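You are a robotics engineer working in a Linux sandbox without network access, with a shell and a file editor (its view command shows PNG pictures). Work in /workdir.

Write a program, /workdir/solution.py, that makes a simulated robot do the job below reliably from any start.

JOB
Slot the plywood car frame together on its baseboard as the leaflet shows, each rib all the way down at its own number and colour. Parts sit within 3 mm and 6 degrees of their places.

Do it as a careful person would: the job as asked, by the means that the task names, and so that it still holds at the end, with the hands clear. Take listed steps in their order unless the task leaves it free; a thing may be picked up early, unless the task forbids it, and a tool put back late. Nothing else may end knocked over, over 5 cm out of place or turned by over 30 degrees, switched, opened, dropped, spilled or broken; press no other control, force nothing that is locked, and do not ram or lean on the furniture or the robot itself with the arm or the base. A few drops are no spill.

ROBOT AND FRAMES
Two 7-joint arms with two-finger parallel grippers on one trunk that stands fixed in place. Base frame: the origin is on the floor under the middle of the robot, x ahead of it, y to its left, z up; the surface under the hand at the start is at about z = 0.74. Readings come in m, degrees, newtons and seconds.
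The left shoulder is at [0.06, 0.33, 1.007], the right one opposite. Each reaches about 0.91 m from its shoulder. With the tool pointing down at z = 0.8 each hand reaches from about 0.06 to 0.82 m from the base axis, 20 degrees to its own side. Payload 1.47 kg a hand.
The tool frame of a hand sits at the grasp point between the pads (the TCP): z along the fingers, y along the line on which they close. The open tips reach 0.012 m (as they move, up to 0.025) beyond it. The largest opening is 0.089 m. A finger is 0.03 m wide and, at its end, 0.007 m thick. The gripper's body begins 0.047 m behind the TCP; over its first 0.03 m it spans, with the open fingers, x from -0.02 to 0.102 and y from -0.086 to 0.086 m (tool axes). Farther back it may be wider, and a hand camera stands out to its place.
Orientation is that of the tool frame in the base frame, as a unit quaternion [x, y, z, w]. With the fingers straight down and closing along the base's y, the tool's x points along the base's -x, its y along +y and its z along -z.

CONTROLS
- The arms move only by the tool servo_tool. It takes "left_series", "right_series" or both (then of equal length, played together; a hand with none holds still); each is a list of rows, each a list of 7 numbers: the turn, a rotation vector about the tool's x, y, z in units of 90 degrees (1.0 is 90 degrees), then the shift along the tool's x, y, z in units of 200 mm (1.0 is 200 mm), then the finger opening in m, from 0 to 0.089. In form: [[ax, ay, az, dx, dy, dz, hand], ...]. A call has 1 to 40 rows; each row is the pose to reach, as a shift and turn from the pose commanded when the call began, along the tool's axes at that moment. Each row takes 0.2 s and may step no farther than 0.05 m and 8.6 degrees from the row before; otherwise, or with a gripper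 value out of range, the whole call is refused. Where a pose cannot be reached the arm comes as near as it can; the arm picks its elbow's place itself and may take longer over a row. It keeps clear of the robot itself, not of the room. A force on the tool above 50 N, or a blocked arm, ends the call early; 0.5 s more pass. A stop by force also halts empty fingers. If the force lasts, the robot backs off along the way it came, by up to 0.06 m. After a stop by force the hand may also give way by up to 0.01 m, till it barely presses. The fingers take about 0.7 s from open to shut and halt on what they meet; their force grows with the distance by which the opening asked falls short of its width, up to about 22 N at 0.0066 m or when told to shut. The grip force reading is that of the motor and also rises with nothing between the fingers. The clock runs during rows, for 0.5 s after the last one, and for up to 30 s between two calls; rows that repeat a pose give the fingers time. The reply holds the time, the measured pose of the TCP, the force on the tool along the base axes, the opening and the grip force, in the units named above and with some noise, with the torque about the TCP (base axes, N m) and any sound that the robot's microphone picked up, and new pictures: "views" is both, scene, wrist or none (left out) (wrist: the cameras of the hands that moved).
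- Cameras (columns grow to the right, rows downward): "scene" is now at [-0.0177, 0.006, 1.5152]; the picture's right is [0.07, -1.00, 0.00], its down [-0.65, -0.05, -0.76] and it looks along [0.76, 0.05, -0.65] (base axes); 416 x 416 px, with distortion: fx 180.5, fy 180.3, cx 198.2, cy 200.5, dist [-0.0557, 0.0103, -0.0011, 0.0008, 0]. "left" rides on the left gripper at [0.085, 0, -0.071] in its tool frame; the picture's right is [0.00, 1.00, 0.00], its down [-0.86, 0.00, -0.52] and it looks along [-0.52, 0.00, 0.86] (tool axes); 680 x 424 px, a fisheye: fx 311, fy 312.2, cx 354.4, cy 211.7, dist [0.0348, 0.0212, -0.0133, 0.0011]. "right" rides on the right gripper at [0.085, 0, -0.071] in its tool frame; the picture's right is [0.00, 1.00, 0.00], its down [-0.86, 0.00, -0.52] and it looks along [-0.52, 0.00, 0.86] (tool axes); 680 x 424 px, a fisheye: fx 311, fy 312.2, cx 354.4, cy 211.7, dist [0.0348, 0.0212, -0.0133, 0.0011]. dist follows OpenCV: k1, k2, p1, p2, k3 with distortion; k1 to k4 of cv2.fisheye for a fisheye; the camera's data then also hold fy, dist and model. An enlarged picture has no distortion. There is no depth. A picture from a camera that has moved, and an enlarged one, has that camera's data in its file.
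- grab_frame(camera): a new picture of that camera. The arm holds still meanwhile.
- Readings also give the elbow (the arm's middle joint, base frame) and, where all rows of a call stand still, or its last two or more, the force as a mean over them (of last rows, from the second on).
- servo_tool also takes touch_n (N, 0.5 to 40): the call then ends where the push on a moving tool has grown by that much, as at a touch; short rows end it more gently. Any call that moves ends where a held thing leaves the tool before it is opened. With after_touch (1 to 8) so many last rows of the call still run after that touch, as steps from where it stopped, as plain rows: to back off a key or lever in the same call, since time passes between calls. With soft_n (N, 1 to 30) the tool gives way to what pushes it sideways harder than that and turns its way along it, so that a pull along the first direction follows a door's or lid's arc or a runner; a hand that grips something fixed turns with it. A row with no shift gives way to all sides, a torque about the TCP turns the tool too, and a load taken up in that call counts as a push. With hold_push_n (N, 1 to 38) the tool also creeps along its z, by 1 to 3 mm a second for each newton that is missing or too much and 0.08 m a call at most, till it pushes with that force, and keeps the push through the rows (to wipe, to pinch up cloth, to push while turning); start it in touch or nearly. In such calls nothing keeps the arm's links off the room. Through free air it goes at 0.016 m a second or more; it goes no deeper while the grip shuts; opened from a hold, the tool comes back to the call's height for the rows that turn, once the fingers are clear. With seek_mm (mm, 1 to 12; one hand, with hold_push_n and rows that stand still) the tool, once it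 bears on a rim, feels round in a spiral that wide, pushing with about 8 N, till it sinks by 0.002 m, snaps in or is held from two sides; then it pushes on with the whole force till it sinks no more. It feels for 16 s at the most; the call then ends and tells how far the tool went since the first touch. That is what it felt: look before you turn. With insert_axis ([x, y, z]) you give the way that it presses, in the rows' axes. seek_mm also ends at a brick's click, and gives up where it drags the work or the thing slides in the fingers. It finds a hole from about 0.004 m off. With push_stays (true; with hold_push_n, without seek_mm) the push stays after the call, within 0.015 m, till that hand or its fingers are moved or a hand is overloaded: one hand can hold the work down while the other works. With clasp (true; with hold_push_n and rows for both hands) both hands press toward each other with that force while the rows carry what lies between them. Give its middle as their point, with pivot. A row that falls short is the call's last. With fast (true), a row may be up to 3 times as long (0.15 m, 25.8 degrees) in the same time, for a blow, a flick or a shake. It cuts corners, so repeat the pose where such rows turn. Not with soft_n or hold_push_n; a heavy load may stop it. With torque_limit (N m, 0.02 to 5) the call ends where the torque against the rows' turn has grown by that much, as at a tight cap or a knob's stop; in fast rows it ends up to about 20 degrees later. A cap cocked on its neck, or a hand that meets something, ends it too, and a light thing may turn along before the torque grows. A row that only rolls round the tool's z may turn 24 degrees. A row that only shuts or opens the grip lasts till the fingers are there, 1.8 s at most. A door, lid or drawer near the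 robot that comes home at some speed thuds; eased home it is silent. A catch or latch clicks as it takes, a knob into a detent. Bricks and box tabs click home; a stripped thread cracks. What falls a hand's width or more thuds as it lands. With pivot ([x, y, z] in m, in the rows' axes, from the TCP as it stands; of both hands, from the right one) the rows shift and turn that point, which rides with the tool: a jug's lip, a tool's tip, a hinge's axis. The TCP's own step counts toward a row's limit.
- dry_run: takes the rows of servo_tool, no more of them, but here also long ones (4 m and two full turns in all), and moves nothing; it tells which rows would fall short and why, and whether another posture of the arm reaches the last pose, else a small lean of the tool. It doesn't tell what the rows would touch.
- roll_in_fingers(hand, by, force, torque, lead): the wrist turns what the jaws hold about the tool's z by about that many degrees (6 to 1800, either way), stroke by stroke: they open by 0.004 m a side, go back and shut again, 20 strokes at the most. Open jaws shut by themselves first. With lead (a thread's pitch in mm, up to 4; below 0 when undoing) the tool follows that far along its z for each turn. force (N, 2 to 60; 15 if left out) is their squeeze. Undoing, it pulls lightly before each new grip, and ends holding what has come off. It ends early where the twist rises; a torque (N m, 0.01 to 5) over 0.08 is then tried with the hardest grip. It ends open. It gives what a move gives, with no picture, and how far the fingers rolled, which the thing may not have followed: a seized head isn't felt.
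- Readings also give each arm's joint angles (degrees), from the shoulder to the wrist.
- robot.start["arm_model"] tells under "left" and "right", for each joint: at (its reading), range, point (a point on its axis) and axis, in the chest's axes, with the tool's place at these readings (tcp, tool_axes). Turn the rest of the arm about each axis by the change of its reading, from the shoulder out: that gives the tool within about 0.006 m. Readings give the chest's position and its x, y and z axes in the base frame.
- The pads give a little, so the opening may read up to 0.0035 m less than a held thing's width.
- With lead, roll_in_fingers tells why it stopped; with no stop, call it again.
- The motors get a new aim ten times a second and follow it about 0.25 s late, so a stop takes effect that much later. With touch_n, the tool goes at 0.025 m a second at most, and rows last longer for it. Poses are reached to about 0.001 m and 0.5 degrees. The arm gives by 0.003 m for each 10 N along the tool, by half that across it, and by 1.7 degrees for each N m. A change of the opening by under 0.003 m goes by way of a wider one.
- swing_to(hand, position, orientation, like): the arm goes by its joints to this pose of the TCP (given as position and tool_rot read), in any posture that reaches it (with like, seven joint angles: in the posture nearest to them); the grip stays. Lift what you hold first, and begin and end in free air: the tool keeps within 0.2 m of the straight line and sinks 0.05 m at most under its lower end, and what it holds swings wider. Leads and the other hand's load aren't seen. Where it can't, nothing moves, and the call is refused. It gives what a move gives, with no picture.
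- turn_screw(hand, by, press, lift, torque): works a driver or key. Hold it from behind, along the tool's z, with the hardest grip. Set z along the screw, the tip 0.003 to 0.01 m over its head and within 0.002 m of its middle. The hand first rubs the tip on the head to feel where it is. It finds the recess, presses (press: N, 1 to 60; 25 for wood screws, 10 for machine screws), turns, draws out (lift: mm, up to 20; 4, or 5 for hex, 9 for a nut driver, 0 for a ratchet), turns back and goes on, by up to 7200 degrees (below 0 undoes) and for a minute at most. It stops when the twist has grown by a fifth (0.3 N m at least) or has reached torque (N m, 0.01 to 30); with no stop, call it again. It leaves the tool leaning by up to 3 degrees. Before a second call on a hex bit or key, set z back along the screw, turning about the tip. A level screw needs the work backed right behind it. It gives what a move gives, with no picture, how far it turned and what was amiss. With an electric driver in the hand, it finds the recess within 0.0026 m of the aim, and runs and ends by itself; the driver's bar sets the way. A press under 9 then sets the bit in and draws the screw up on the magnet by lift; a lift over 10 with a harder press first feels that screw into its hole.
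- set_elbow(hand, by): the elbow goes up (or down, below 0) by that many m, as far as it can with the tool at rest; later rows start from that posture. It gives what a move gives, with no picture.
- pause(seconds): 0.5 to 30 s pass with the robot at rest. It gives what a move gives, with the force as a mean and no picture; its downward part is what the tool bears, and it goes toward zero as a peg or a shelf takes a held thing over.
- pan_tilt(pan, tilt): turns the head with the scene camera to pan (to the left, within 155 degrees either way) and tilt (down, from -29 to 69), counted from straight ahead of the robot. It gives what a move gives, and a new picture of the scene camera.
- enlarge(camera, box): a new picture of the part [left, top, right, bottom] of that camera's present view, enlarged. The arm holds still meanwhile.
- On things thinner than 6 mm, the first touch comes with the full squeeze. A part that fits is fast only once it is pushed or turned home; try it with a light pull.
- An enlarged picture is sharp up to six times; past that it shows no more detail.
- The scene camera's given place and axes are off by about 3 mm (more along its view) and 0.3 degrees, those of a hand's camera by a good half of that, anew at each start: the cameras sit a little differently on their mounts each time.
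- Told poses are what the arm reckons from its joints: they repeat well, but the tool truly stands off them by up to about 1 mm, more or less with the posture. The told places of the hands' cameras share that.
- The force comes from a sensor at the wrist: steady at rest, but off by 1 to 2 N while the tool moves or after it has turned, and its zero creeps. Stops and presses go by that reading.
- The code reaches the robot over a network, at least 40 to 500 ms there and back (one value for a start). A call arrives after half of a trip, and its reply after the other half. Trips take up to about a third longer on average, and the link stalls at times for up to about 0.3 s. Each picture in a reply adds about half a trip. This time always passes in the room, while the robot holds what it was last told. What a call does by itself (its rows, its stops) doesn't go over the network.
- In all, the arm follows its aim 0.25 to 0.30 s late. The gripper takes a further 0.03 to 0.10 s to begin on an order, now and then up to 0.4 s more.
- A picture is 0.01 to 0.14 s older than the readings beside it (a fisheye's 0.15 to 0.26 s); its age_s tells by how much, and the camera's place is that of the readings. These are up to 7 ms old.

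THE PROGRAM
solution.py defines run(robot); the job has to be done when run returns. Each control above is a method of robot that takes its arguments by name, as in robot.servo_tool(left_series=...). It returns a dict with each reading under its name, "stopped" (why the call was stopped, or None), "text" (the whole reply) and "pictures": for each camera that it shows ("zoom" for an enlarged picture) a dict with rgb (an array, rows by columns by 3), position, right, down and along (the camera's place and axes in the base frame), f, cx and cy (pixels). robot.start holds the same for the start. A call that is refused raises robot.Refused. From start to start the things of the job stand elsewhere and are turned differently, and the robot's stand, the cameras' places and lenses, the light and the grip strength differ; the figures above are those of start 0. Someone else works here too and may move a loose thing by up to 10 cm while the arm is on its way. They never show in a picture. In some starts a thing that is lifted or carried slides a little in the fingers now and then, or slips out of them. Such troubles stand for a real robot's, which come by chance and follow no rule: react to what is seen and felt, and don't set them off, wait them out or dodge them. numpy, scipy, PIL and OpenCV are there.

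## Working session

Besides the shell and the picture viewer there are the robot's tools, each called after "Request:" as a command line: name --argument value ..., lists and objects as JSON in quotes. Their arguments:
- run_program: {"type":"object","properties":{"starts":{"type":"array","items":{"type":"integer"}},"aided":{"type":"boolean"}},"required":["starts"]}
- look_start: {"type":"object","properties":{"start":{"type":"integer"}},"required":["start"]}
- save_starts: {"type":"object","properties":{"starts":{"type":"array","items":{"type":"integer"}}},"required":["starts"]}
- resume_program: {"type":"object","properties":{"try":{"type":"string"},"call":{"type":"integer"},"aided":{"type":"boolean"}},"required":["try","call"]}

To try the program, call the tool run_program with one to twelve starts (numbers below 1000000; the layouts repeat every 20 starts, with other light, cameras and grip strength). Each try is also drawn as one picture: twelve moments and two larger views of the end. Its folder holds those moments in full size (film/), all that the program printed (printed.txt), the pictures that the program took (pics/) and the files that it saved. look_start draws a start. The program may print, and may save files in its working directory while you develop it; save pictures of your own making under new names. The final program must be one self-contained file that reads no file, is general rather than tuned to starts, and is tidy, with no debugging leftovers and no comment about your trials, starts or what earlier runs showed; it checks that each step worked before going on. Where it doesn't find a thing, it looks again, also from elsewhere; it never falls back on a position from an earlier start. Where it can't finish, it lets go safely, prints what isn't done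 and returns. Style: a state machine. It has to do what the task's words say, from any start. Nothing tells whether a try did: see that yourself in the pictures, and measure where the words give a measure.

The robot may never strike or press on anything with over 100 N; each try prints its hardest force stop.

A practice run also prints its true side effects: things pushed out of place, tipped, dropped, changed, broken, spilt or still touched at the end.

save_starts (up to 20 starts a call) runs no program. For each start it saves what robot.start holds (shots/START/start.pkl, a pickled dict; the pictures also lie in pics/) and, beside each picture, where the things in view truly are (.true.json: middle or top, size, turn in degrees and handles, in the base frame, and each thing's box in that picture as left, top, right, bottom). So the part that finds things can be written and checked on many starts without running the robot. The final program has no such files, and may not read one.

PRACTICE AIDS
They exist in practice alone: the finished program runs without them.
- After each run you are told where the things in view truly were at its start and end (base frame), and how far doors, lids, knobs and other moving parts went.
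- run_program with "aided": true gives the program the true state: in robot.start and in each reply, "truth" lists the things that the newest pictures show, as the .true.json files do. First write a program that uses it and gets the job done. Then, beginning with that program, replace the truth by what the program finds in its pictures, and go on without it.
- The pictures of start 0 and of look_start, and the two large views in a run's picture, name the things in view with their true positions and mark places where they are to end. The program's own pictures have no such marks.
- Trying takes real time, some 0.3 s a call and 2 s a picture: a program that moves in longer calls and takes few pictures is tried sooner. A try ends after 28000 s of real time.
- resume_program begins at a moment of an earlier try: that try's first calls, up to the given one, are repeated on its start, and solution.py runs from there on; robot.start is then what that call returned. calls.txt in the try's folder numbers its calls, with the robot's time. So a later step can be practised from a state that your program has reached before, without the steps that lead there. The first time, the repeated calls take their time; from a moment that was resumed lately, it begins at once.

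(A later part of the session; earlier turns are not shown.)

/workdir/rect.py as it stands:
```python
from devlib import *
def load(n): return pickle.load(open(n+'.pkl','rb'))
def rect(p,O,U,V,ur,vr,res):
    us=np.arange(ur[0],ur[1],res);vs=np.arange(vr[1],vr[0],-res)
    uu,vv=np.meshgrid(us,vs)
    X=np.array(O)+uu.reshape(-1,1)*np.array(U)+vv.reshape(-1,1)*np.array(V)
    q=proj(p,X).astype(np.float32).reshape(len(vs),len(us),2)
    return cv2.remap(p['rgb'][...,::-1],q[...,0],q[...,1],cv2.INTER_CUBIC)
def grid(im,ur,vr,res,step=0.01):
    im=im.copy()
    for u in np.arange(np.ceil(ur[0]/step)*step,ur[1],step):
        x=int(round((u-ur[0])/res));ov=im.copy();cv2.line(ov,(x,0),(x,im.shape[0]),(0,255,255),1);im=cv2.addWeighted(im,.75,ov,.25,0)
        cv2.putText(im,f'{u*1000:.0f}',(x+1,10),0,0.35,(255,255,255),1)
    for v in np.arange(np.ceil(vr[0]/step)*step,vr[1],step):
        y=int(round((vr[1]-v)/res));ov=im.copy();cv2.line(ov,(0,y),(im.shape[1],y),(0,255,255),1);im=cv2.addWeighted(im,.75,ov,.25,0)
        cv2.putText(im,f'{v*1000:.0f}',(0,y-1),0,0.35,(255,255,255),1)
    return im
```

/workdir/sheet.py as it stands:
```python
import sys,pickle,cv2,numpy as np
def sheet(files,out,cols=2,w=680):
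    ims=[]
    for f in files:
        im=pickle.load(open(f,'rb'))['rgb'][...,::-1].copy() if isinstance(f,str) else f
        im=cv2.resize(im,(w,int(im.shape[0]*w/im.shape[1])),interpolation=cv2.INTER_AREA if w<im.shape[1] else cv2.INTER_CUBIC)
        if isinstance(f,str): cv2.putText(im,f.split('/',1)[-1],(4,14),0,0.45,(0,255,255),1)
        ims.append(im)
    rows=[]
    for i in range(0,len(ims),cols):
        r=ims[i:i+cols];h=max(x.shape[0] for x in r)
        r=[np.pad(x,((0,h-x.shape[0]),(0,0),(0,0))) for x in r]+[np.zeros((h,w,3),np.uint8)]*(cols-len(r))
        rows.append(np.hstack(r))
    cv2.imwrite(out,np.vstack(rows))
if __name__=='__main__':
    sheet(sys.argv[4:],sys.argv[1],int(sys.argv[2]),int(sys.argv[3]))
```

Request:
run_program --starts '[1,7,9,11,12,14,15,16,17,18,19,2]' --aided true

```text
start 1: the program ran to its end; ended at 288 s after 176 calls; force stops 0; side effects: none; picture: runs/014_start1/film.png
truly, at the start (base frame, m): side profile middle [0.603, 0.345, 0.803], turned -90.0 degrees; side profile middle [0.603, -0.035, 0.803], turned -90.0 degrees; red taped rib middle [0.485, 0.445, 0.775], turned 0.0 degrees; orange taped rib middle [0.485, -0.18, 0.78], turned 0.0 degrees; yellow taped rib middle [0.485, -0.09, 0.784], turned 0.0 degrees; green taped rib middle [0.485, 0.535, 0.796], turned 0.0 degrees; teal taped rib middle [0.485, -0.135, 0.8], turned 0.0 degrees; blue taped rib middle [0.485, 0.4, 0.797], turned 0.0 degrees; purple taped rib middle [0.485, -0.225, 0.789], turned 0.0 degrees; black taped rib middle [0.485, 0.49, 0.784], turned 0.0 degrees; grooved baseboard middle [0.45, 0.155, 0.762], turned -90.0 degrees; frame board middle [0.485, 0.155, 0.752], turned -90.0 degrees; frame leaflet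 middle [0.774, 0.248, 0.873], turned -91.0 degrees
truly, at the end (base frame, m): side profile middle [0.416, 0.155, 0.815], turned -90.0 degrees; side profile middle [0.484, 0.155, 0.815], turned -90.0 degrees; red taped rib middle [0.45, 0.014, 0.795], turned 0.0 degrees; orange taped rib middle [0.45, 0.055, 0.8], turned 0.0 degrees; yellow taped rib middle [0.45, 0.095, 0.804], turned 0.0 degrees; green taped rib middle [0.45, 0.134, 0.816], turned 0.0 degrees; teal taped rib middle [0.45, 0.175, 0.82], turned 0.0 degrees; blue taped rib middle [0.45, 0.214, 0.817], turned 0.0 degrees; purple taped rib middle [0.45, 0.255, 0.809], turned 0.0 degrees; black taped rib middle [0.449, 0.294, 0.804], turned 0.0 degrees; grooved baseboard middle [0.45, 0.155, 0.762], turned -90.0 degrees; frame leaflet middle [0.774, 0.248, 0.873], turned -91.0 degrees; frame board middle [0.485, 0.155, 0.752], turned -90.0 degrees
29 0side0 left lean 0: closed[0, 0, -43]y-90t0 lifted[0, 1, -44]y-90t0 hover[0, 1, -43]y-90t0 down True left 2.9[-1, 1, -43]y-90t1  END [-0.  0.] -90.0 0 0.764
   STOP 66.1 stopped in row 7 (left hand): the held thing left the tool; the commanded pose is now the 
67.7 l 2red left lean 0: closed[0, 0, -36]y0t0  LOST at 59 home [0.485 0.445] p=[0.4855 0.4452 0.8709] F=[-0.1 -0.1  0.6] w=0.0 | [0.48, 0.445, 0.775] yaw 0.0 tilt 0 z [0.752, 0.799]
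90 2red_1 left lean 0: closed[1, -1, -35]y0t0 lifted[1, 0, -34]y0t0 hover[1, 0, -35]y0t0 down True left -1.4[1, -1, -35]y0t0  END [ 1. -1.] 0.0 0 0.772
   STOP 127.2 stopped in row 8 (right hand): the held thing left the tool; the commanded pose is now the
128.9 r 4yellow right lean 0: closed[0, 0, -33]y0t0  LOST at 62 home [ 0.485 -0.09 ] p=[ 0.4854 -0.0901  0.8794] F=[0.  0.3 1.2] w=0.0 | [0.486, -0.09, 0.784] yaw -1.0 tilt 0 z [0.752, 0.817]
151 4yellow_1 right lean 0: closed[0, 0, -32]y-1t0 lifted[1, 0, -32]y-1t0 hover[0, 0, -32]y0t0 down True left -1.5[0, 0, -32]y0t0  END [0. 0.] 0.0 0 0.772
   STOP 212.8 stopped in row 3 (left hand): the held thing left the tool; the commanded pose is now the 
214.4 l 7blue left lean 0: closed[1, -1, -39]y0t0 lifted[2, 0, -168]y-1t0  LOST at 128 home [0.485 0.4  ] p=[0.4766 0.3576 0.9651] F=[ 0.2 -2.6 -0.3] w=0.0 | [0.486, 0.4, 0.797] yaw -1.0 tilt 0 z [0.752, 0.842]
236 7blue_1 left lean 0: closed[0, -1, -40]y-1t0 lifted[0, -1, -40]y-1t0 hover[1, 0, -41]y0t0 down True left 0.0[1, -1, -40]y0t0  END [ 1. -1.] 0.0 0 0.772
262 8purple right lean 5: closed[1, 0, -32]y0t0 lifted[1, 0, -32]y0t0 hover[2, 0, -38]y0t0 OFF[ 0.   0.  -5.6] down True left -0.4[1, 0, -38]y0t0  END [0. 0.] 0.0 0 0.772

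start 7: the program ran to its end; ended at 264 s after 151 calls; force stops 0; side effects: none; picture: runs/014_start7/film.png
truly, at the start (base frame, m): side profile middle [0.753, 0.295, 0.803], turned -90.0 degrees; side profile middle [0.753, -0.085, 0.803], turned -90.0 degrees; red taped rib middle [0.635, 0.395, 0.775], turned 0.0 degrees; orange taped rib middle [0.635, -0.23, 0.78], turned 0.0 degrees; yellow taped rib middle [0.635, -0.14, 0.784], turned 0.0 degrees; green taped rib middle [0.635, 0.485, 0.796], turned 0.0 degrees; teal taped rib middle [0.635, -0.185, 0.8], turned 0.0 degrees; blue taped rib middle [0.635, 0.35, 0.797], turned 0.0 degrees; purple taped rib middle [0.635, -0.275, 0.789], turned 0.0 degrees; black taped rib middle [0.635, 0.44, 0.784], turned 0.0 degrees; grooved baseboard middle [0.6, 0.105, 0.762], turned -90.0 degrees; frame board middle [0.635, 0.105, 0.752], turned -90.0 degrees
truly, at the end (base frame, m): side profile middle [0.566, 0.105, 0.815], turned -90.0 degrees; side profile middle [0.634, 0.105, 0.815], turned -90.0 degrees; red taped rib middle [0.6, -0.035, 0.795], turned 0.0 degrees; orange taped rib middle [0.6, 0.005, 0.8], turned 0.0 degrees; yellow taped rib middle [0.6, 0.045, 0.804], turned 0.0 degrees; green taped rib middle [0.6, 0.085, 0.816], turned 0.0 degrees; teal taped rib middle [0.6, 0.125, 0.82], turned 0.0 degrees; blue taped rib middle [0.6, 0.165, 0.817], turned 0.0 degrees; purple taped rib middle [0.6, 0.205, 0.809], turned 0.0 degrees; black taped rib middle [0.6, 0.244, 0.804], turned 0.0 degrees; grooved baseboard middle [0.6, 0.105, 0.762], turned -90.0 degrees; frame board middle [0.635, 0.105, 0.752], turned -90.0 degrees

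start 9: the program ran to its end; ended at 267 s after 151 calls; force stops 0; side effects: none; picture: runs/014_start9/film.png
truly, at the start (base frame, m): side profile middle [0.653, 0.245, 0.803], turned -90.0 degrees; side profile middle [0.653, -0.135, 0.803], turned -90.0 degrees; red taped rib middle [0.535, 0.345, 0.775], turned 0.0 degrees; orange taped rib middle [0.535, -0.28, 0.78], turned 0.0 degrees; yellow taped rib middle [0.535, -0.19, 0.784], turned 0.0 degrees; green taped rib middle [0.535, 0.435, 0.796], turned 0.0 degrees; teal taped rib middle [0.535, -0.235, 0.8], turned 0.0 degrees; blue taped rib middle [0.535, 0.3, 0.797], turned 0.0 degrees; purple taped rib middle [0.535, -0.325, 0.789], turned 0.0 degrees; black taped rib middle [0.535, 0.39, 0.784], turned 0.0 degrees; grooved baseboard middle [0.5, 0.055, 0.762], turned -90.0 degrees; frame board middle [0.535, 0.055, 0.752], turned -90.0 degrees
truly, at the end (base frame, m): side profile middle [0.466, 0.055, 0.815], turned -90.0 degrees; side profile middle [0.534, 0.055, 0.815], turned -90.0 degrees; red taped rib middle [0.5, -0.085, 0.795], turned 0.0 degrees; orange taped rib middle [0.5, -0.045, 0.8], turned 0.0 degrees; yellow taped rib middle [0.5, -0.005, 0.804], turned 0.0 degrees; green taped rib middle [0.5, 0.034, 0.816], turned 0.0 degrees; teal taped rib middle [0.501, 0.074, 0.82], turned 0.0 degrees; blue taped rib middle [0.5, 0.115, 0.817], turned 0.0 degrees; purple taped rib middle [0.501, 0.154, 0.809], turned 0.0 degrees; black taped rib middle [0.5, 0.194, 0.804], turned 0.0 degrees; grooved baseboard middle [0.5, 0.055, 0.762], turned -90.0 degrees; frame board middle [0.535, 0.055, 0.752], turned -90.0 degrees; frame leaflet middle [0.814,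 0.119, 0.873], turned -93.0 degrees
31 0side0 left lean 0: closed[0, 0, -44]y-90t0 lifted[0, 0, -44]y-90t0 hover[0, 0, -43]y-90t0 down True left 2.7[0, 0, -43]y-90t1  END [0. 1.] -90.0 0 0.764

start 11: the program ran to its end; ended at 299 s after 151 calls; force stops 0; side effects: none; picture: runs/014_start11/film.png
truly, at the start (base frame, m): side profile middle [0.703, 0.195, 0.803], turned -90.0 degrees; side profile middle [0.703, -0.185, 0.803], turned -90.0 degrees; red taped rib middle [0.585, 0.295, 0.775], turned 0.0 degrees; orange taped rib middle [0.585, -0.33, 0.78], turned 0.0 degrees; yellow taped rib middle [0.585, -0.24, 0.784], turned 0.0 degrees; green taped rib middle [0.585, 0.385, 0.796], turned 0.0 degrees; teal taped rib middle [0.585, -0.285, 0.8], turned 0.0 degrees; blue taped rib middle [0.585, 0.25, 0.797], turned 0.0 degrees; purple taped rib middle [0.585, -0.375, 0.789], turned 0.0 degrees; black taped rib middle [0.585, 0.34, 0.784], turned 0.0 degrees; grooved baseboard middle [0.55, 0.005, 0.762], turned -90.0 degrees; frame board middle [0.585, 0.005, 0.752], turned -90.0 degrees
truly, at the end (base frame, m): side profile middle [0.516, 0.005, 0.815], turned -90.0 degrees; side profile middle [0.584, 0.005, 0.815], turned -90.0 degrees; red taped rib middle [0.55, -0.135, 0.795], turned 0.0 degrees; orange taped rib middle [0.55, -0.095, 0.8], turned 0.0 degrees; yellow taped rib middle [0.55, -0.055, 0.804], turned 0.0 degrees; green taped rib middle [0.55, -0.015, 0.816], turned 0.0 degrees; teal taped rib middle [0.55, 0.025, 0.82], turned 0.0 degrees; blue taped rib middle [0.55, 0.065, 0.817], turned 0.0 degrees; purple taped rib middle [0.55, 0.105, 0.809], turned 0.0 degrees; black taped rib middle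 [0.55, 0.145, 0.804], turned 0.0 degrees; grooved baseboard middle [0.55, 0.005, 0.762], turned -90.0 degrees; frame board middle [0.585, 0.005, 0.752], turned -90.0 degrees
34 0side0 left lean 0: closed[0, 0, -44]y-90t0 lifted[1, 0, -44]y-90t0 hover[1, 0, -44]y-90t0 down True left 2.9[0, -1, -43]y-90t1  END [0. 0.] -90.0 0 0.764

start 12: the program ran to its end; ended at 252 s after 151 calls; force stops 0; side effects: none; picture: runs/014_start12/film.png
truly, at the start (base frame, m): side profile middle [0.753, 0.195, 0.803], turned -90.0 degrees; side profile middle [0.753, -0.185, 0.803], turned -90.0 degrees; red taped rib middle [0.635, 0.295, 0.775], turned 0.0 degrees; orange taped rib middle [0.635, -0.33, 0.78], turned 0.0 degrees; yellow taped rib middle [0.635, -0.24, 0.784], turned 0.0 degrees; green taped rib middle [0.635, 0.385, 0.796], turned 0.0 degrees; teal taped rib middle [0.635, -0.285, 0.8], turned 0.0 degrees; blue taped rib middle [0.635, 0.25, 0.797], turned 0.0 degrees; purple taped rib middle [0.635, -0.375, 0.789], turned 0.0 degrees; black taped rib middle [0.635, 0.34, 0.784], turned 0.0 degrees; grooved baseboard middle [0.6, 0.005, 0.762], turned -90.0 degrees; frame board middle [0.635, 0.005, 0.752], turned -90.0 degrees
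truly, at the end (base frame, m): side profile middle [0.566, 0.005, 0.815], turned -90.0 degrees; side profile middle [0.634, 0.005, 0.815], turned -90.0 degrees; red taped rib middle [0.6, -0.135, 0.795], turned 0.0 degrees; orange taped rib middle [0.6, -0.094, 0.8], turned 0.0 degrees; yellow taped rib middle [0.6, -0.054, 0.804], turned 0.0 degrees; green taped rib middle [0.6, -0.015, 0.816], turned 0.0 degrees; teal taped rib middle [0.6, 0.026, 0.82], turned 0.0 degrees; blue taped rib middle [0.6, 0.065, 0.817], turned 0.0 degrees; purple taped rib middle [0.6, 0.106, 0.809], turned 0.0 degrees; black taped rib middle [0.6, 0.145, 0.804], turned 0.0 degrees; grooved baseboard middle [0.6, 0.005, 0.762], turned -90.0 degrees; frame board middle [0.635, 0.005, 0.752], turned -90.0 degrees

start 14: the program ran to its end; ended at 292 s after 151 calls; force stops 0; side effects: none; picture: runs/014_start14/film.png
truly, at the start (base frame, m): side profile middle [0.703, 0.245, 0.803], turned -90.0 degrees; side profile middle [0.703, -0.135, 0.803], turned -90.0 degrees; red taped rib middle [0.585, 0.345, 0.775], turned 0.0 degrees; orange taped rib middle [0.585, -0.28, 0.78], turned 0.0 degrees; yellow taped rib middle [0.585, -0.19, 0.784], turned 0.0 degrees; green taped rib middle [0.585, 0.435, 0.796], turned 0.0 degrees; teal taped rib middle [0.585, -0.235, 0.8], turned 0.0 degrees; blue taped rib middle [0.585, 0.3, 0.797], turned 0.0 degrees; purple taped rib middle [0.585, -0.325, 0.789], turned 0.0 degrees; black taped rib middle [0.585, 0.39, 0.784], turned 0.0 degrees; grooved baseboard middle [0.55, 0.055, 0.762], turned -90.0 degrees; frame board middle [0.585, 0.055, 0.752], turned -90.0 degrees
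truly, at the end (base frame, m): side profile middle [0.516, 0.055, 0.815], turned -90.0 degrees; side profile middle [0.584, 0.055, 0.815], turned -90.0 degrees; red taped rib middle [0.55, -0.085, 0.795], turned 0.0 degrees; orange taped rib middle [0.55, -0.045, 0.8], turned 0.0 degrees; yellow taped rib middle [0.55, -0.005, 0.804], turned 0.0 degrees; green taped rib middle [0.55, 0.035, 0.816], turned 0.0 degrees; teal taped rib middle [0.551, 0.075, 0.82], turned 0.0 degrees; blue taped rib middle [0.55, 0.115, 0.817], turned 0.0 degrees; purple taped rib middle [0.55, 0.155, 0.809], turned 0.0 degrees; black taped rib middle [0.551, 0.195, 0.804], turned 0.0 degrees; grooved baseboard middle [0.55, 0.055, 0.762], turned -90.0 degrees; frame board middle [0.585, 0.055, 0.752], turned -90.0 degrees
33 0side0 left lean 0: closed[0, 0, -43]y-90t0 lifted[0, 0, -43]y-90t0 hover[0, -1, -44]y-90t0 down True left 4.2[0, 0, -44]y-90t1  END [0. 1.] -90.0 0 0.764
92 2red left lean 0: closed[0, 0, -37]y0t1 lifted[0, 0, -36]y0t0 hover[-1, 0, -43]y0t0 OFF[ 0.   0.  -6.8] down True left -0.2[0, 0, -42]y0t0  END [0. 0.] 0.0 0 0.772
232 7blue left lean 0: closed[0, -1, -39]y0t0 lifted[0, -1, -40]y0t0 hover[0, 0, -42]y0t0 OFF[ 0.   0.  -2.1] down True left -0.4[0, -1, -42]y0t0  END [ 0. -1.] 0.0 0 0.772
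289 9black left lean 0: closed[1, 0, -27]y0t0 lifted[1, 0, -27]y0t0 hover[0, 0, -30]y0t1 OFF[ 0.   0.  -3.2] down True left 0.3[1, 0, -30]y0t0  END [1. 0.] 0.0 0 0.772

start 15: the program ran to its end; ended at 255 s after 151 calls; force stops 0; side effects: none; picture: runs/014_start15/film.png
truly, at the start (base frame, m): side profile middle [0.653, 0.245, 0.803], turned -90.0 degrees; side profile middle [0.653, -0.135, 0.803], turned -90.0 degrees; red taped rib middle [0.535, 0.345, 0.775], turned 0.0 degrees; orange taped rib middle [0.535, -0.28, 0.78], turned 0.0 degrees; yellow taped rib middle [0.535, -0.19, 0.784], turned 0.0 degrees; green taped rib middle [0.535, 0.435, 0.796], turned 0.0 degrees; teal taped rib middle [0.535, -0.235, 0.8], turned 0.0 degrees; blue taped rib middle [0.535, 0.3, 0.797], turned 0.0 degrees; purple taped rib middle [0.535, -0.325, 0.789], turned 0.0 degrees; black taped rib middle [0.535, 0.39, 0.784], turned 0.0 degrees; grooved baseboard middle [0.5, 0.055, 0.762], turned -90.0 degrees; frame board middle [0.535, 0.055, 0.752], turned -90.0 degrees
truly, at the end (base frame, m): side profile middle [0.466, 0.055, 0.815], turned -90.0 degrees; side profile middle [0.534, 0.055, 0.815], turned -90.0 degrees; red taped rib middle [0.5, -0.085, 0.795], turned 0.0 degrees; orange taped rib middle [0.5, -0.045, 0.8], turned 0.0 degrees; yellow taped rib middle [0.5, -0.005, 0.804], turned 0.0 degrees; green taped rib middle [0.501, 0.035, 0.816], turned 0.0 degrees; teal taped rib middle [0.5, 0.075, 0.82], turned 0.0 degrees; blue taped rib middle [0.501, 0.115, 0.817], turned 0.0 degrees; purple taped rib middle [0.5, 0.155, 0.809], turned 0.0 degrees; black taped rib middle [0.5, 0.195, 0.804], turned 0.0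 degrees; grooved baseboard middle [0.5, 0.055, 0.762], turned -90.0 degrees; frame board middle [0.535, 0.055, 0.752], turned -90.0 degrees
28 0side0 left lean 0: closed[0, 0, -43]y-90t0 lifted[1, 0, -44]y-90t0 hover[0, 1, -44]y-90t0 down True left 6.2[0, 0, -44]y-90t0  END [0. 1.] -90.0 0 0.764

start 16: the program ran to its end; ended at 293 s after 169 calls; force stops 0; side effects: none; picture: runs/014_start16/film.png
truly, at the start (base frame, m): side profile middle [0.703, 0.195, 0.803], turned -90.0 degrees; side profile middle [0.703, -0.185, 0.803], turned -90.0 degrees; red taped rib middle [0.585, 0.295, 0.775], turned 0.0 degrees; orange taped rib middle [0.585, -0.33, 0.78], turned 0.0 degrees; yellow taped rib middle [0.585, -0.24, 0.784], turned 0.0 degrees; green taped rib middle [0.585, 0.385, 0.796], turned 0.0 degrees; teal taped rib middle [0.585, -0.285, 0.8], turned 0.0 degrees; blue taped rib middle [0.585, 0.25, 0.797], turned 0.0 degrees; purple taped rib middle [0.585, -0.375, 0.789], turned 0.0 degrees; black taped rib middle [0.585, 0.34, 0.784], turned 0.0 degrees; grooved baseboard middle [0.55, 0.005, 0.762], turned -90.0 degrees; frame board middle [0.585, 0.005, 0.752], turned -90.0 degrees
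truly, at the end (base frame, m): side profile middle [0.516, 0.005, 0.815], turned -90.0 degrees; side profile middle [0.584, 0.005, 0.815], turned -90.0 degrees; red taped rib middle [0.55, -0.135, 0.795], turned 0.0 degrees; orange taped rib middle [0.55, -0.095, 0.8], turned 0.0 degrees; yellow taped rib middle [0.55, -0.055, 0.804], turned 0.0 degrees; green taped rib middle [0.55, -0.015, 0.816], turned 0.0 degrees; teal taped rib middle [0.55, 0.025, 0.82], turned 0.0 degrees; blue taped rib middle [0.55, 0.065, 0.817], turned 0.0 degrees; purple taped rib middle [0.55, 0.105, 0.809], turned 0.0 degrees; black taped rib middle [0.55, 0.144, 0.804], turned 0.0 degrees; grooved baseboard middle [0.55, 0.005, 0.762], turned -90.0 degrees; frame board middle [0.585, 0.005, 0.752], turned -90.0 degrees
55 1side1 right lean 0: closed[0, 0, -44]y-90t0 lifted[0, 0, -44]y-90t0 hover[1, 0, -44]y-90t0 down True left 6.4[0, 0, -44]y-90t0  END [-0.  0.] -90.0 0 0.764
188 6teal right lean 0: closed[0, 0, -42]y0t0 lifted[0, 0, -42]y0t0 hover[0, 0, -46]y0t0 OFF[ 0.   0.  -2.6] down True left -0.1[0, 0, -46]y0t0  END [0. 0.] 0.0 0 0.772
   STOP 225.4 stopped in row 12 (right hand): the held thing left the tool; the commanded pose is now th
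227.1 r 8purple right lean 0: closed[0, 0, -33]y0t0  LOST at 107 home [ 0.585 -0.375] p=[ 0.5846 -0.3751  0.9288] F=[-0.3  0.1  1.7] w=0.0 | [0.585, -0.378, 0.789] yaw 1.0 tilt 7 z [0.752, 0.827]
   MOVED 234.9 purple [0.585, -0.378, 0.789] -> [0.585, -0.378, 0.79] yaw 1.0 tilt 5 z [0.752, 0.827]
   STOP 238.3 stopped in row 9 (right hand): the held thing left the tool; the commanded pose is now the
240.0 r 8purple_1 right lean 0: leaning 7 closed[0, 2, -31]y1t5  LOST at 74 home [ 0.585 -0.375] p=[ 0.5841 -0.3754  0.8958] F=[-0.6  0.5  0.2] w=0.0 | [0.581, -0.374, 0.789] yaw 0.0 tilt 0 z [0.752, 0.827]
265 8purple_2 right lean 0: closed[0, 0, -33]y0t0 lifted[-1, 0, -33]y0t0 hover[-1, 0, -32]y0t0 down True left 0.1[0, 0, -33]y0t0  END [0. 0.] 0.0 0 0.772

start 17: the program ran to its end; ended at 310 s after 151 calls; force stops 0; side effects: none; picture: runs/014_start17/film.png
truly, at the start (base frame, m): side profile middle [0.653, 0.345, 0.803], turned -90.0 degrees; side profile middle [0.653, -0.035, 0.803], turned -90.0 degrees; red taped rib middle [0.535, 0.445, 0.775], turned 0.0 degrees; orange taped rib middle [0.535, -0.18, 0.78], turned 0.0 degrees; yellow taped rib middle [0.535, -0.09, 0.784], turned 0.0 degrees; green taped rib middle [0.535, 0.535, 0.796], turned 0.0 degrees; teal taped rib middle [0.535, -0.135, 0.8], turned 0.0 degrees; blue taped rib middle [0.535, 0.4, 0.797], turned 0.0 degrees; purple taped rib middle [0.535, -0.225, 0.789], turned 0.0 degrees; black taped rib middle [0.535, 0.49, 0.784], turned 0.0 degrees; grooved baseboard middle [0.5, 0.155, 0.762], turned -90.0 degrees; frame board middle [0.535, 0.155, 0.752], turned -90.0 degrees
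truly, at the end (base frame, m): side profile middle [0.466, 0.155, 0.815], turned -90.0 degrees; side profile middle [0.534, 0.155, 0.815], turned -90.0 degrees; red taped rib middle [0.5, 0.015, 0.795], turned 0.0 degrees; orange taped rib middle [0.5, 0.055, 0.8], turned 0.0 degrees; yellow taped rib middle [0.5, 0.095, 0.804], turned 0.0 degrees; green taped rib middle [0.5, 0.135, 0.816], turned 0.0 degrees; teal taped rib middle [0.5, 0.175, 0.82], turned 0.0 degrees; blue taped rib middle [0.5, 0.215, 0.817], turned 0.0 degrees; purple taped rib middle [0.5, 0.255, 0.809], turned 0.0 degrees; black taped rib middle [0.5, 0.295, 0.804], turned 0.0 degrees; grooved baseboard middle [0.5, 0.155, 0.762], turned -90.0 degrees; frame board middle [0.535, 0.155, 0.752], turned -90.0 degrees
68 1side1 right lean 0: closed[0, 0, -43]y-90t0 lifted[0, 0, -44]y-90t0 hover[0, 0, -44]y-90t0 down True left 4.3[0, 0, -44]y-90t1  END [0. 0.] -90.0 0 0.764
98 2red left lean 0: closed[0, 0, -37]y0t0 lifted[0, 0, -36]y0t0 hover[-1, 0, -36]y0t0 down True left 46.4[-1, 0, -36]y0t0  END [0. 0.] 0.0 0 0.772

start 18: the program ran to its end; ended at 265 s after 151 calls; force stops 0; side effects: none; picture: runs/014_start18/film.png
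truly, at the start (base frame, m): side profile middle [0.653, 0.295, 0.803], turned -90.0 degrees; side profile middle [0.653, -0.085, 0.803], turned -90.0 degrees; red taped rib middle [0.535, 0.395, 0.775], turned 0.0 degrees; orange taped rib middle [0.535, -0.23, 0.78], turned 0.0 degrees; yellow taped rib middle [0.535, -0.14, 0.784], turned 0.0 degrees; green taped rib middle [0.535, 0.485, 0.796], turned 0.0 degrees; teal taped rib middle [0.535, -0.185, 0.8], turned 0.0 degrees; blue taped rib middle [0.535, 0.35, 0.797], turned 0.0 degrees; purple taped rib middle [0.535, -0.275, 0.789], turned 0.0 degrees; black taped rib middle [0.535, 0.44, 0.784], turned 0.0 degrees; grooved baseboard middle [0.5, 0.105, 0.762], turned -90.0 degrees; frame board middle [0.535, 0.105, 0.752], turned -90.0 degrees
truly, at the end (base frame, m): side profile middle [0.466, 0.105, 0.815], turned -90.0 degrees; side profile middle [0.534, 0.105, 0.815], turned -90.0 degrees; red taped rib middle [0.5, -0.035, 0.795], turned 0.0 degrees; orange taped rib middle [0.5, 0.005, 0.8], turned 0.0 degrees; yellow taped rib middle [0.5, 0.045, 0.804], turned 0.0 degrees; green taped rib middle [0.5, 0.085, 0.816], turned 0.0 degrees; teal taped rib middle [0.5, 0.125, 0.82], turned 0.0 degrees; blue taped rib middle [0.5, 0.165, 0.817], turned 0.0 degrees; purple taped rib middle [0.5, 0.205, 0.809], turned 0.0 degrees; black taped rib middle [0.5, 0.245, 0.804], turned 0.0 degrees; grooved baseboard middle [0.5, 0.105, 0.762], turned -90.0 degrees; frame board middle [0.535, 0.105, 0.752], turned -90.0 degrees

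start 19: the program ran to its end; ended at 235 s after 136 calls; force stops 0; side effects: sb rib4 is still touched; sb rib8 is still touched; picture: runs/014_start19/film.png
truly, at the start (base frame, m): side profile middle [0.703, 0.245, 0.803], turned -90.0 degrees; side profile middle [0.703, -0.135, 0.803], turned -90.0 degrees; red taped rib middle [0.585, 0.345, 0.775], turned 0.0 degrees; orange taped rib middle [0.585, -0.28, 0.78], turned 0.0 degrees; yellow taped rib middle [0.585, -0.19, 0.784], turned 0.0 degrees; green taped rib middle [0.585, 0.435, 0.796], turned 0.0 degrees; teal taped rib middle [0.585, -0.235, 0.8], turned 0.0 degrees; blue taped rib middle [0.585, 0.3, 0.797], turned 0.0 degrees; purple taped rib middle [0.585, -0.325, 0.789], turned 0.0 degrees; black taped rib middle [0.585, 0.39, 0.784], turned 0.0 degrees; grooved baseboard middle [0.55, 0.055, 0.762], turned -90.0 degrees; frame board middle [0.585, 0.055, 0.752], turned -90.0 degrees
truly, at the end (base frame, m): side profile middle [0.696, 0.246, 0.815], turned -90.0 degrees; side profile middle [0.645, -0.136, 0.773], turned -90.0 degrees; red taped rib middle [0.531, -0.085, 0.795], turned -2.0 degrees; orange taped rib middle [0.543, -0.043, 0.8], turned 3.0 degrees; yellow taped rib middle [0.551, -0.004, 0.804], turned 0.0 degrees; green taped rib middle [0.576, 0.395, 0.918], turned 0.0 degrees; teal taped rib middle [0.55, 0.075, 0.82], turned 0.0 degrees; blue taped rib middle [0.55, 0.115, 0.817], turned 0.0 degrees; purple taped rib middle [0.549, 0.156, 0.809], turned 0.0 degrees; black taped rib middle [0.58, 0.389, 0.907], turned 0.0 degrees; grooved baseboard middle [0.55, 0.055, 0.762], turned -90.0 degrees; frame board middle [0.585, 0.055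, 0.752], turned -90.0 degrees
 [0.752, 0.834]}
100 3orange right lean 0: closed[0, 0, -37]y0t0 lifted[0, 0, -37]y0t0 hover[0, 1, -39]y0t1 down True left 2.4[0, 1, -39]y0t0  END [1. 1.] 0.0 0 0.772
   MOVED 112.0 side1 [0.655, -0.137, 0.793] -> [0.645, -0.136, 0.773] yaw -90.0 tilt 69 z [0.752, 0.793]
   MOVED 112.0 red [0.55, -0.085, 0.795] -> [0.531, -0.085, 0.795] yaw -2.0 tilt 0 z [0.772, 0.819]
   MOVED 112.0 orange [0.551, -0.044, 0.8] -> [0.543, -0.043, 0.8] yaw 3.0 tilt 0 z [0.772, 0.829]
   MOVED 112.0 teal [0.582, -0.235, 0.8] -> [0.577, -0.235, 0.8] yaw -1.0 tilt 0 z [0.752, 0.848]
   MOVED 137.9 black [0.585, 0.39, 0.784] -> [0.585, 0.386, 0.784] yaw 0.0 tilt 8 z [0.752, 0.816]
   STOP 137.9 stopped in row 7 (left hand): the held thing left the tool; the commanded pose is now the 
   TEXT heard: thud
139.6 l 5green left lean 0: closed[0, 0, -39]y0t0 lifted[0, 0, -39]y0t0  LOST at 128 home [0.585 0.435] p=[0.5704 0.2745 0.9641] F=[-0.5 -2.3  0. ] w=0.0 | [0.581, 0.399, 0.793] yaw 0.0 tilt 25 z [0.752, 0.835]
SKIP green {'name': 'green taped rib', 'centre': [0.581, 0.399, 0.793], 'size': [0.132, 0.006, 0.089], 'yaw': 0.0, 'tilt': 25, 'foot_top_z': [0.752, 0.835]}
215 8purple right lean 0: closed[0, 1, -33]y0t0 lifted[0, 0, -32]y0t0 hover[0, 0, -35]y0t0 OFF[ 0.   0.  -2.5] down True left -0.4[0, 1, -35]y0t0  END [-1.  1.] 0.0 0 0.772
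   MOVED 223.3 green [0.581, 0.399, 0.793] -> [0.581, 0.396, 0.794] yaw 0.0 tilt 24 z [0.752, 0.835]
   MOVED 223.3 black [0.585, 0.386, 0.784] -> [0.585, 0.385, 0.785] yaw 0.0 tilt 11 z [0.752, 0.817]
   MOVED 229.0 green [0.581, 0.396, 0.794] -> [0.581, 0.394, 0.794] yaw 0.0 tilt 21 z [0.752, 0.837]
   MOVED 230.3 green [0.581, 0.394, 0.794] -> [0.583, 0.399, 0.796] yaw 0.0 tilt 15 z [0.752, 0.839]
   MOVED 231.6 green [0.583, 0.399, 0.796] -> [0.576, 0.398, 0.796] yaw 0.0 tilt 9 z [0.752, 0.841]
   STOP 231.6 stopped in row 3 (left hand): the held thing left the tool; the commanded pose is now the 
233.3 l 9black left lean 0: leaning 8 TOUCH closed[0, 5, -50]y0t11  LOST at 16 home [0.585 0.39 ] p=[0.583  0.393  0.8266] F=[-4.6  3.1  3.6] w=0.0133 | [0.58, 0.39, 0.784] yaw 0.0 tilt 1 z [0.752, 0.817]
   MOVED 235.1 green [0.576, 0.398, 0.796] -> [0.576, 0.395, 0.918] yaw 0.0 tilt 0 z [0.874, 0.963]
   MOVED 235.1 black [0.58, 0.39, 0.784] -> [0.58, 0.389, 0.907] yaw 0.0 tilt 0 z [0.875, 0.939]
SKIP black {'name': 'black taped rib', 'centre': [0.58, 0.389, 0.907], 'size': [0.116, 0.006, 0.064], 'yaw': 0.0, 'tilt': 0, 'foot_top_z': [0.875, 0.939]}

start 2: the program ran to its end; ended at 330 s after 159 calls; force stops 0; side effects: none; picture: runs/014_start2/film.png
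truly, at the start (base frame, m): side profile middle [0.703, 0.345, 0.803], turned -90.0 degrees; side profile middle [0.703, -0.035, 0.803], turned -90.0 degrees; red taped rib middle [0.585, 0.445, 0.775], turned 0.0 degrees; orange taped rib middle [0.585, -0.18, 0.78], turned 0.0 degrees; yellow taped rib middle [0.585, -0.09, 0.784], turned 0.0 degrees; green taped rib middle [0.585, 0.535, 0.796], turned 0.0 degrees; teal taped rib middle [0.585, -0.135, 0.8], turned 0.0 degrees; blue taped rib middle [0.585, 0.4, 0.797], turned 0.0 degrees; purple taped rib middle [0.585, -0.225, 0.789], turned 0.0 degrees; black taped rib middle [0.585, 0.49, 0.784], turned 0.0 degrees; grooved baseboard middle [0.55, 0.155, 0.762], turned -90.0 degrees; frame board middle [0.585, 0.155, 0.752], turned -90.0 degrees
truly, at the end (base frame, m): side profile middle [0.516, 0.155, 0.815], turned -90.0 degrees; side profile middle [0.584, 0.155, 0.815], turned -90.0 degrees; red taped rib middle [0.55, 0.015, 0.795], turned 0.0 degrees; orange taped rib middle [0.55, 0.055, 0.8], turned 0.0 degrees; yellow taped rib middle [0.55, 0.095, 0.804], turned 0.0 degrees; green taped rib middle [0.55, 0.135, 0.816], turned 0.0 degrees; teal taped rib middle [0.55, 0.175, 0.82], turned 0.0 degrees; blue taped rib middle [0.55, 0.215, 0.817], turned 0.0 degrees; purple taped rib middle [0.55, 0.255, 0.809], turned 0.0 degrees; black taped rib middle [0.55, 0.294, 0.804], turned 0.0 degrees; grooved baseboard middle [0.55, 0.155, 0.762], turned -90.0 degrees; frame board middle [0.585, 0.155, 0.752], turned -90.0 degrees
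   STOP 84.7 stopped in row 7 (left hand): the held thing left the tool; the commanded pose is now the 
86.7 l 2red left lean 0: closed[0, -1, -35]y0t1  LOST at 56 home [0.585 0.445] p=[0.5857 0.4447 0.8679] F=[ 0.2 -0.1  1.2] w=0.0 | [0.584, 0.445, 0.775] yaw 0.0 tilt 0 z [0.752, 0.799]
115 2red_1 left lean 0: closed[1, -1, -35]y0t0 lifted[1, -1, -35]y0t0 hover[0, -1, -35]y0t0 down True left -1.1[0, -1, -34]y0t0  END [ 0. -1.] 0.0 0 0.772
```

```bash
cd /workdir; cut -c1-250 runs/014_start19/printed.txt | head -14; grep -n "servo_tool" runs/014_start1/calls.txt | sed -n 1,1p; python - <<'E'
import pickle,numpy as np
for f in ['runs/014_start1/7blue_lost.pkl','runs/014_start19/5green_lost.pkl']:
    print(pickle.load(open(f,'rb'))['tool'][:3,3])
E
ls runs/014_start19/*lost*; python sheet.py v/a.png 2 680 runs/014_start19/*lost*.pkl runs/013_start2/*lost*.pkl
```

```text
   STOP 21.0 stopped in row 10 (left hand): the held thing left the tool; the commanded pose is now the
22.7 l 0side0 left lean 0: closed[0, 0, -44]y-90t0  LOST at 99 home [0.703 0.245] p=[0.6847 0.2453 0.9451] F=[-0.1 -0.2 -0.7] w=0.0 | [0.696, 0.246, 0.815] yaw -90.0 tilt 0 z [0.764, 0.865]
SKIP side0 {'name': 'side profile', 'centre': [0.696, 0.246, 0.815], 'size': [0.33, 0.006, 0.101], 'yaw': -90.0, 'tilt': 0, 'foot_top_z': [0.764, 0.865]}
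   STOP 37.2 stopped in row 1 (right hand): the held thing left the tool; the commanded pose is now the
38.9 r 1side1 right lean 0: closed[0, 0, -44]y-90t0 lifted[5, -2, -153]y-90t0  LOST at 109 home [ 0.703 -0.135] p=[ 0.6831 -0.137   0.9555] F=[ 0.9 -0.5 -0.2] w=0.0 | [0.687, -0.137, 0.803] yaw -90.0 tilt 0 z [0.752, 0.853]
   MOVED 44.5 side1 [0.687, -0.137, 0.803] -> [0.685, -0.137, 0.803] yaw -90.0 tilt 2 z [0.752, 0.853]
   MOVED 45.6 side1 [0.685, -0.137, 0.803] -> [0.687, -0.137, 0.803] yaw -90.0 tilt 0 z [0.752, 0.853]
1side1_1 right lean 0: TOUCH closed[-16, -2, -65]y-90t0  EMPTY
   MOVED 47.0 yellow [0.585, -0.19, 0.784] -> [0.581, -0.19, 0.784] yaw 0.0 tilt 0 z [0.752, 0.817]
   MOVED 47.0 teal [0.585, -0.235, 0.8] -> [0.582, -0.235, 0.8] yaw 0.0 tilt 0 z [0.752, 0.848]
SKIP side1 {'name': 'side profile', 'centre': [0.655, -0.137, 0.793], 'size': [0.33, 0.006, 0.101], 'yaw': -88.0, 'tilt': 40, 'foot_top_z': [0.752, 0.834]}
100 3orange right lean 0: closed[0, 0, -37]y0t0 lifted[0, 0, -37]y0t0 hover[0, 1, -39]y0t1 down True left 2.4[0, 1, -39]y0t0  END [1. 1.] 0.0 0 0.772
   MOVED 112.0 side1 [0.655, -0.137, 0.793] -> [0.645, -0.136, 0.773] yaw -90.0 tilt 69 z [0.752, 0.793]
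   MOVED 112.0 red [0.55, -0.085, 0.795] -> [0.531, -0.085, 0.795] yaw -2.0 tilt 0 z [0.772, 0.819]
8:8 13.0 s servo_tool
[0.4766 0.3576 0.9651]
[0.5704 0.2745 0.9641]
runs/014_start19/0side0_lost.pkl
runs/014_start19/1side1_lost.pkl
runs/014_start19/5green_lost.pkl
runs/014_start19/9black_lost.pkl
```

View /workdir/v/a.png

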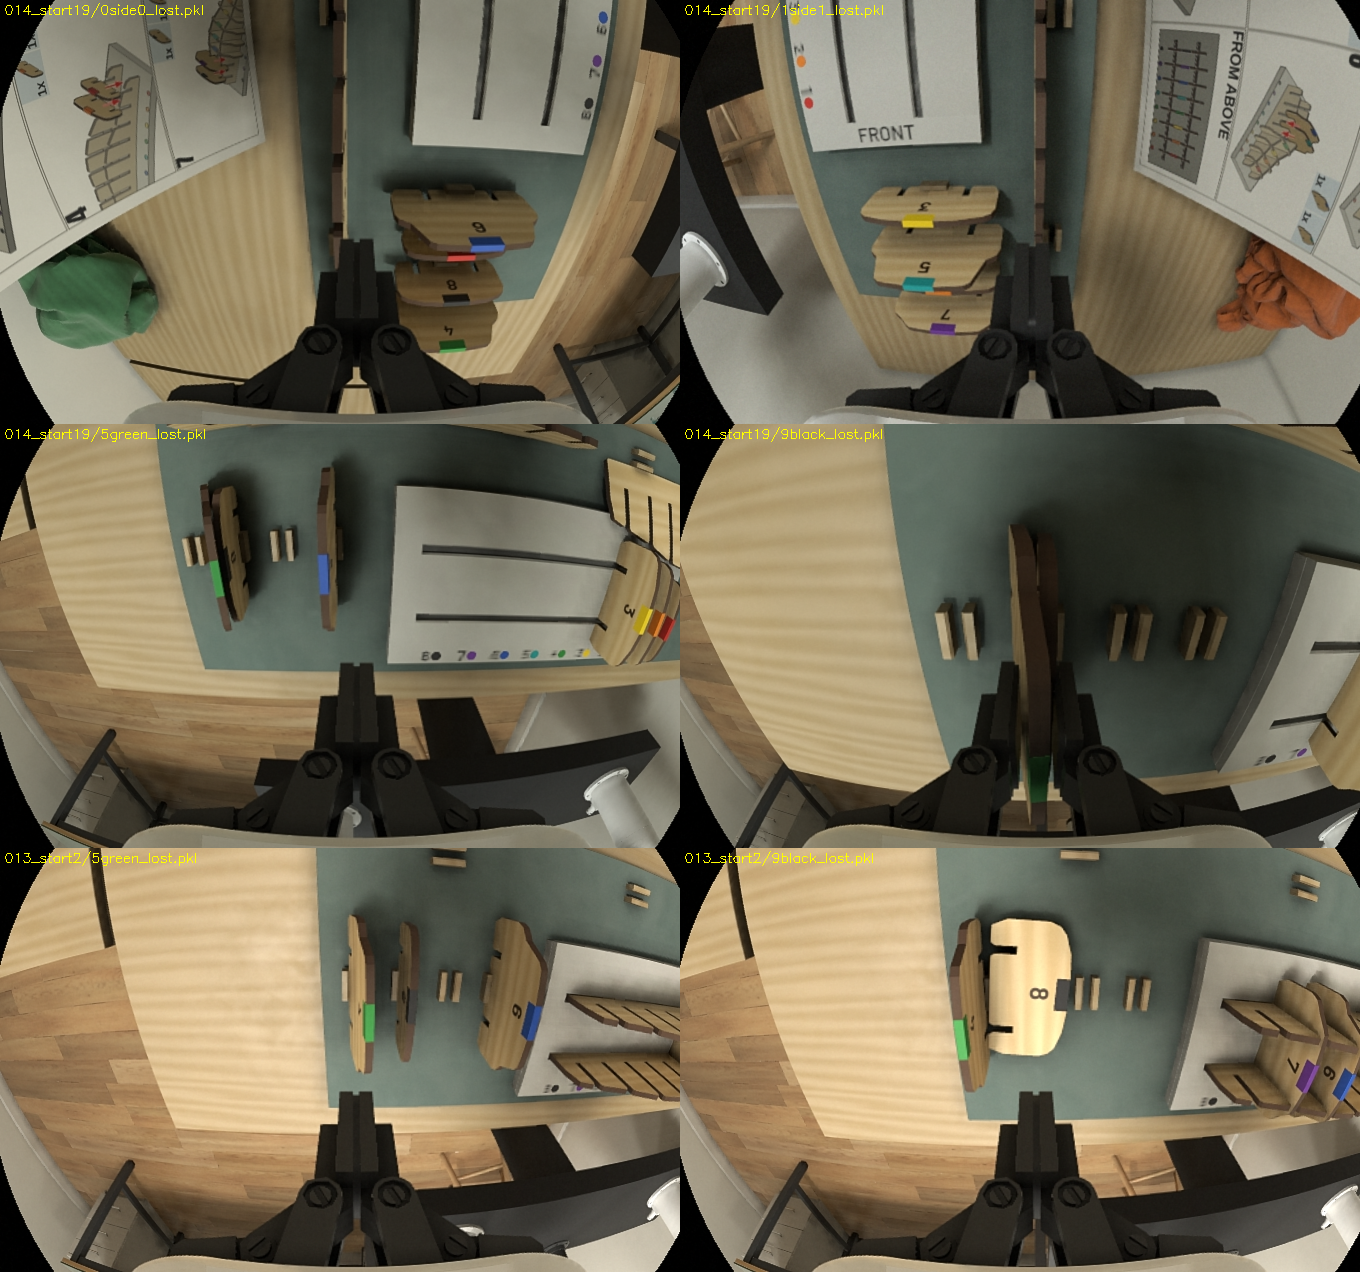

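```bash
cd /workdir && ls runs/005_start3/*.pkl | xargs -n1 basename | tr '\n' ' '; python - <<'E'
import pickle,glob
for f in sorted(glob.glob('/workdir/runs/005_start3/*.pkl')):
    p=pickle.load(open(f,'rb'));print(f.split('/')[-1],p['position'].round(3),p['along'].round(2),round(p['f']),p['rgb'].shape)
E
```

```text
gr0.pkl gr1.pkl gr2.pkl gr3.pkl prof.pkl prof0.pkl prof1.pkl prof2.pkl prof3.pkl prof_all.pkl ribL.pkl ribL2.pkl ribL2_all.pkl ribL_all.pkl ribR.pkl ribR2.pkl ribR2_all.pkl ribR_all.pkl top.pkl top0.pkl top1.pkl top2.pkl top_all.pkl gr0.pkl [0.523 0.066 1.086] [ 0.05  0.   -1.  ] 2371 (680, 680, 3)
gr1.pkl [0.523 0.066 1.086] [ 0.05  0.   -1.  ] 2389 (680, 680, 3)
gr2.pkl [0.523 0.066 1.086] [ 0.05  0.   -1.  ] 1788 (680, 680, 3)
gr3.pkl [0.523 0.066 1.086] [ 0.05  0.   -1.  ] 1797 (680, 680, 3)
prof.pkl [0.41  0.206 0.925] [ 0.86 -0.   -0.51] 311 (424, 680, 3)
prof0.pkl [0.41  0.206 0.925] [ 0.86 -0.   -0.51] 1209 (680, 680, 3)
prof1.pkl [0.41  0.206 0.925] [ 0.86 -0.   -0.52] 1340 (680, 680, 3)
prof2.pkl [0.41  0.206 0.925] [ 0.86 -0.   -0.52] 1320 (680, 680, 3)
prof3.pkl [0.41  0.206 0.925] [ 0.86 -0.   -0.52] 1161 (680, 680, 3)
prof_all.pkl [0.41  0.206 0.925] [ 0.86 -0.   -0.51] 388 (680, 680, 3)
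ribL.pkl [0.571 0.056 0.952] [ 0.04  0.72 -0.69] 311 (424, 680, 3)
ribL2.pkl [0.342 0.325 1.006] [ 0.63  0.   -0.78] 311 (424, 680, 3)
ribL2_all.pkl [0.342 0.325 1.006] [ 0.63  0.   -0.78] 732 (680, 680, 3)
ribL_all.pkl [0.571 0.055 0.951] [ 0.04  0.72 -0.69] 728 (680, 680, 3)
ribR.pkl [ 0.585 -0.035  0.946] [-0.   -0.72 -0.69] 311 (424, 680, 3)
ribR2.pkl [ 0.358 -0.304  1.013] [ 0.59  0.   -0.81] 311 (424, 680, 3)
ribR2_all.pkl [ 0.358 -0.304  1.013] [ 0.59  0.   -0.81] 732 (680, 680, 3)
ribR_all.pkl [ 0.585 -0.035  0.946] [-0.   -0.72 -0.69] 720 (680, 680, 3)
top.pkl [0.523 0.066 1.086] [ 0.05  0.   -1.  ] 311 (424, 680, 3)
top0.pkl [0.523 0.066 1.086] [ 0.05  0.   -1.  ] 950 (680, 680, 3)
top1.pkl [0.523 0.066 1.086] [ 0.05  0.   -1.  ] 973 (680, 680, 3)
top2.pkl [0.523 0.066 1.086] [ 0.05  0.   -1.  ] 716 (680, 680, 3)
top_all.pkl [0.523 0.066 1.086] [ 0.05  0.   -1.  ] 331 (680, 680, 3)
```

```bash
cd /workdir && cat > t2.py <<'E'
from rect import *
p=load('runs/005_start3/prof_all')
O=np.array([.700,.195,.752]);ur,vr,res=(-.172,.172),(-.006,.108),.00025
a=grid(rect(p,O,(0,-1,0),(0,0,1),ur,vr,res),ur,vr,res)
ims=[a]
acc=None
for n in('prof0','prof1','prof2','prof3'):
    p=load('runs/005_start3/'+n);im=rect(p,O,(0,-1,0),(0,0,1),ur,vr,res)
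    acc=im if acc is None else np.where((acc.sum(2)>0)[...,None]&(cv2.erode((acc.sum(2)>0).astype('uint8'),np.ones((7,7)))>0)[...,None],acc,im)
ims.append(grid(acc,ur,vr,res))
cv2.imwrite('v/a.png',np.vstack(ims))
E
python t2.py
```

```text
(no output)
```

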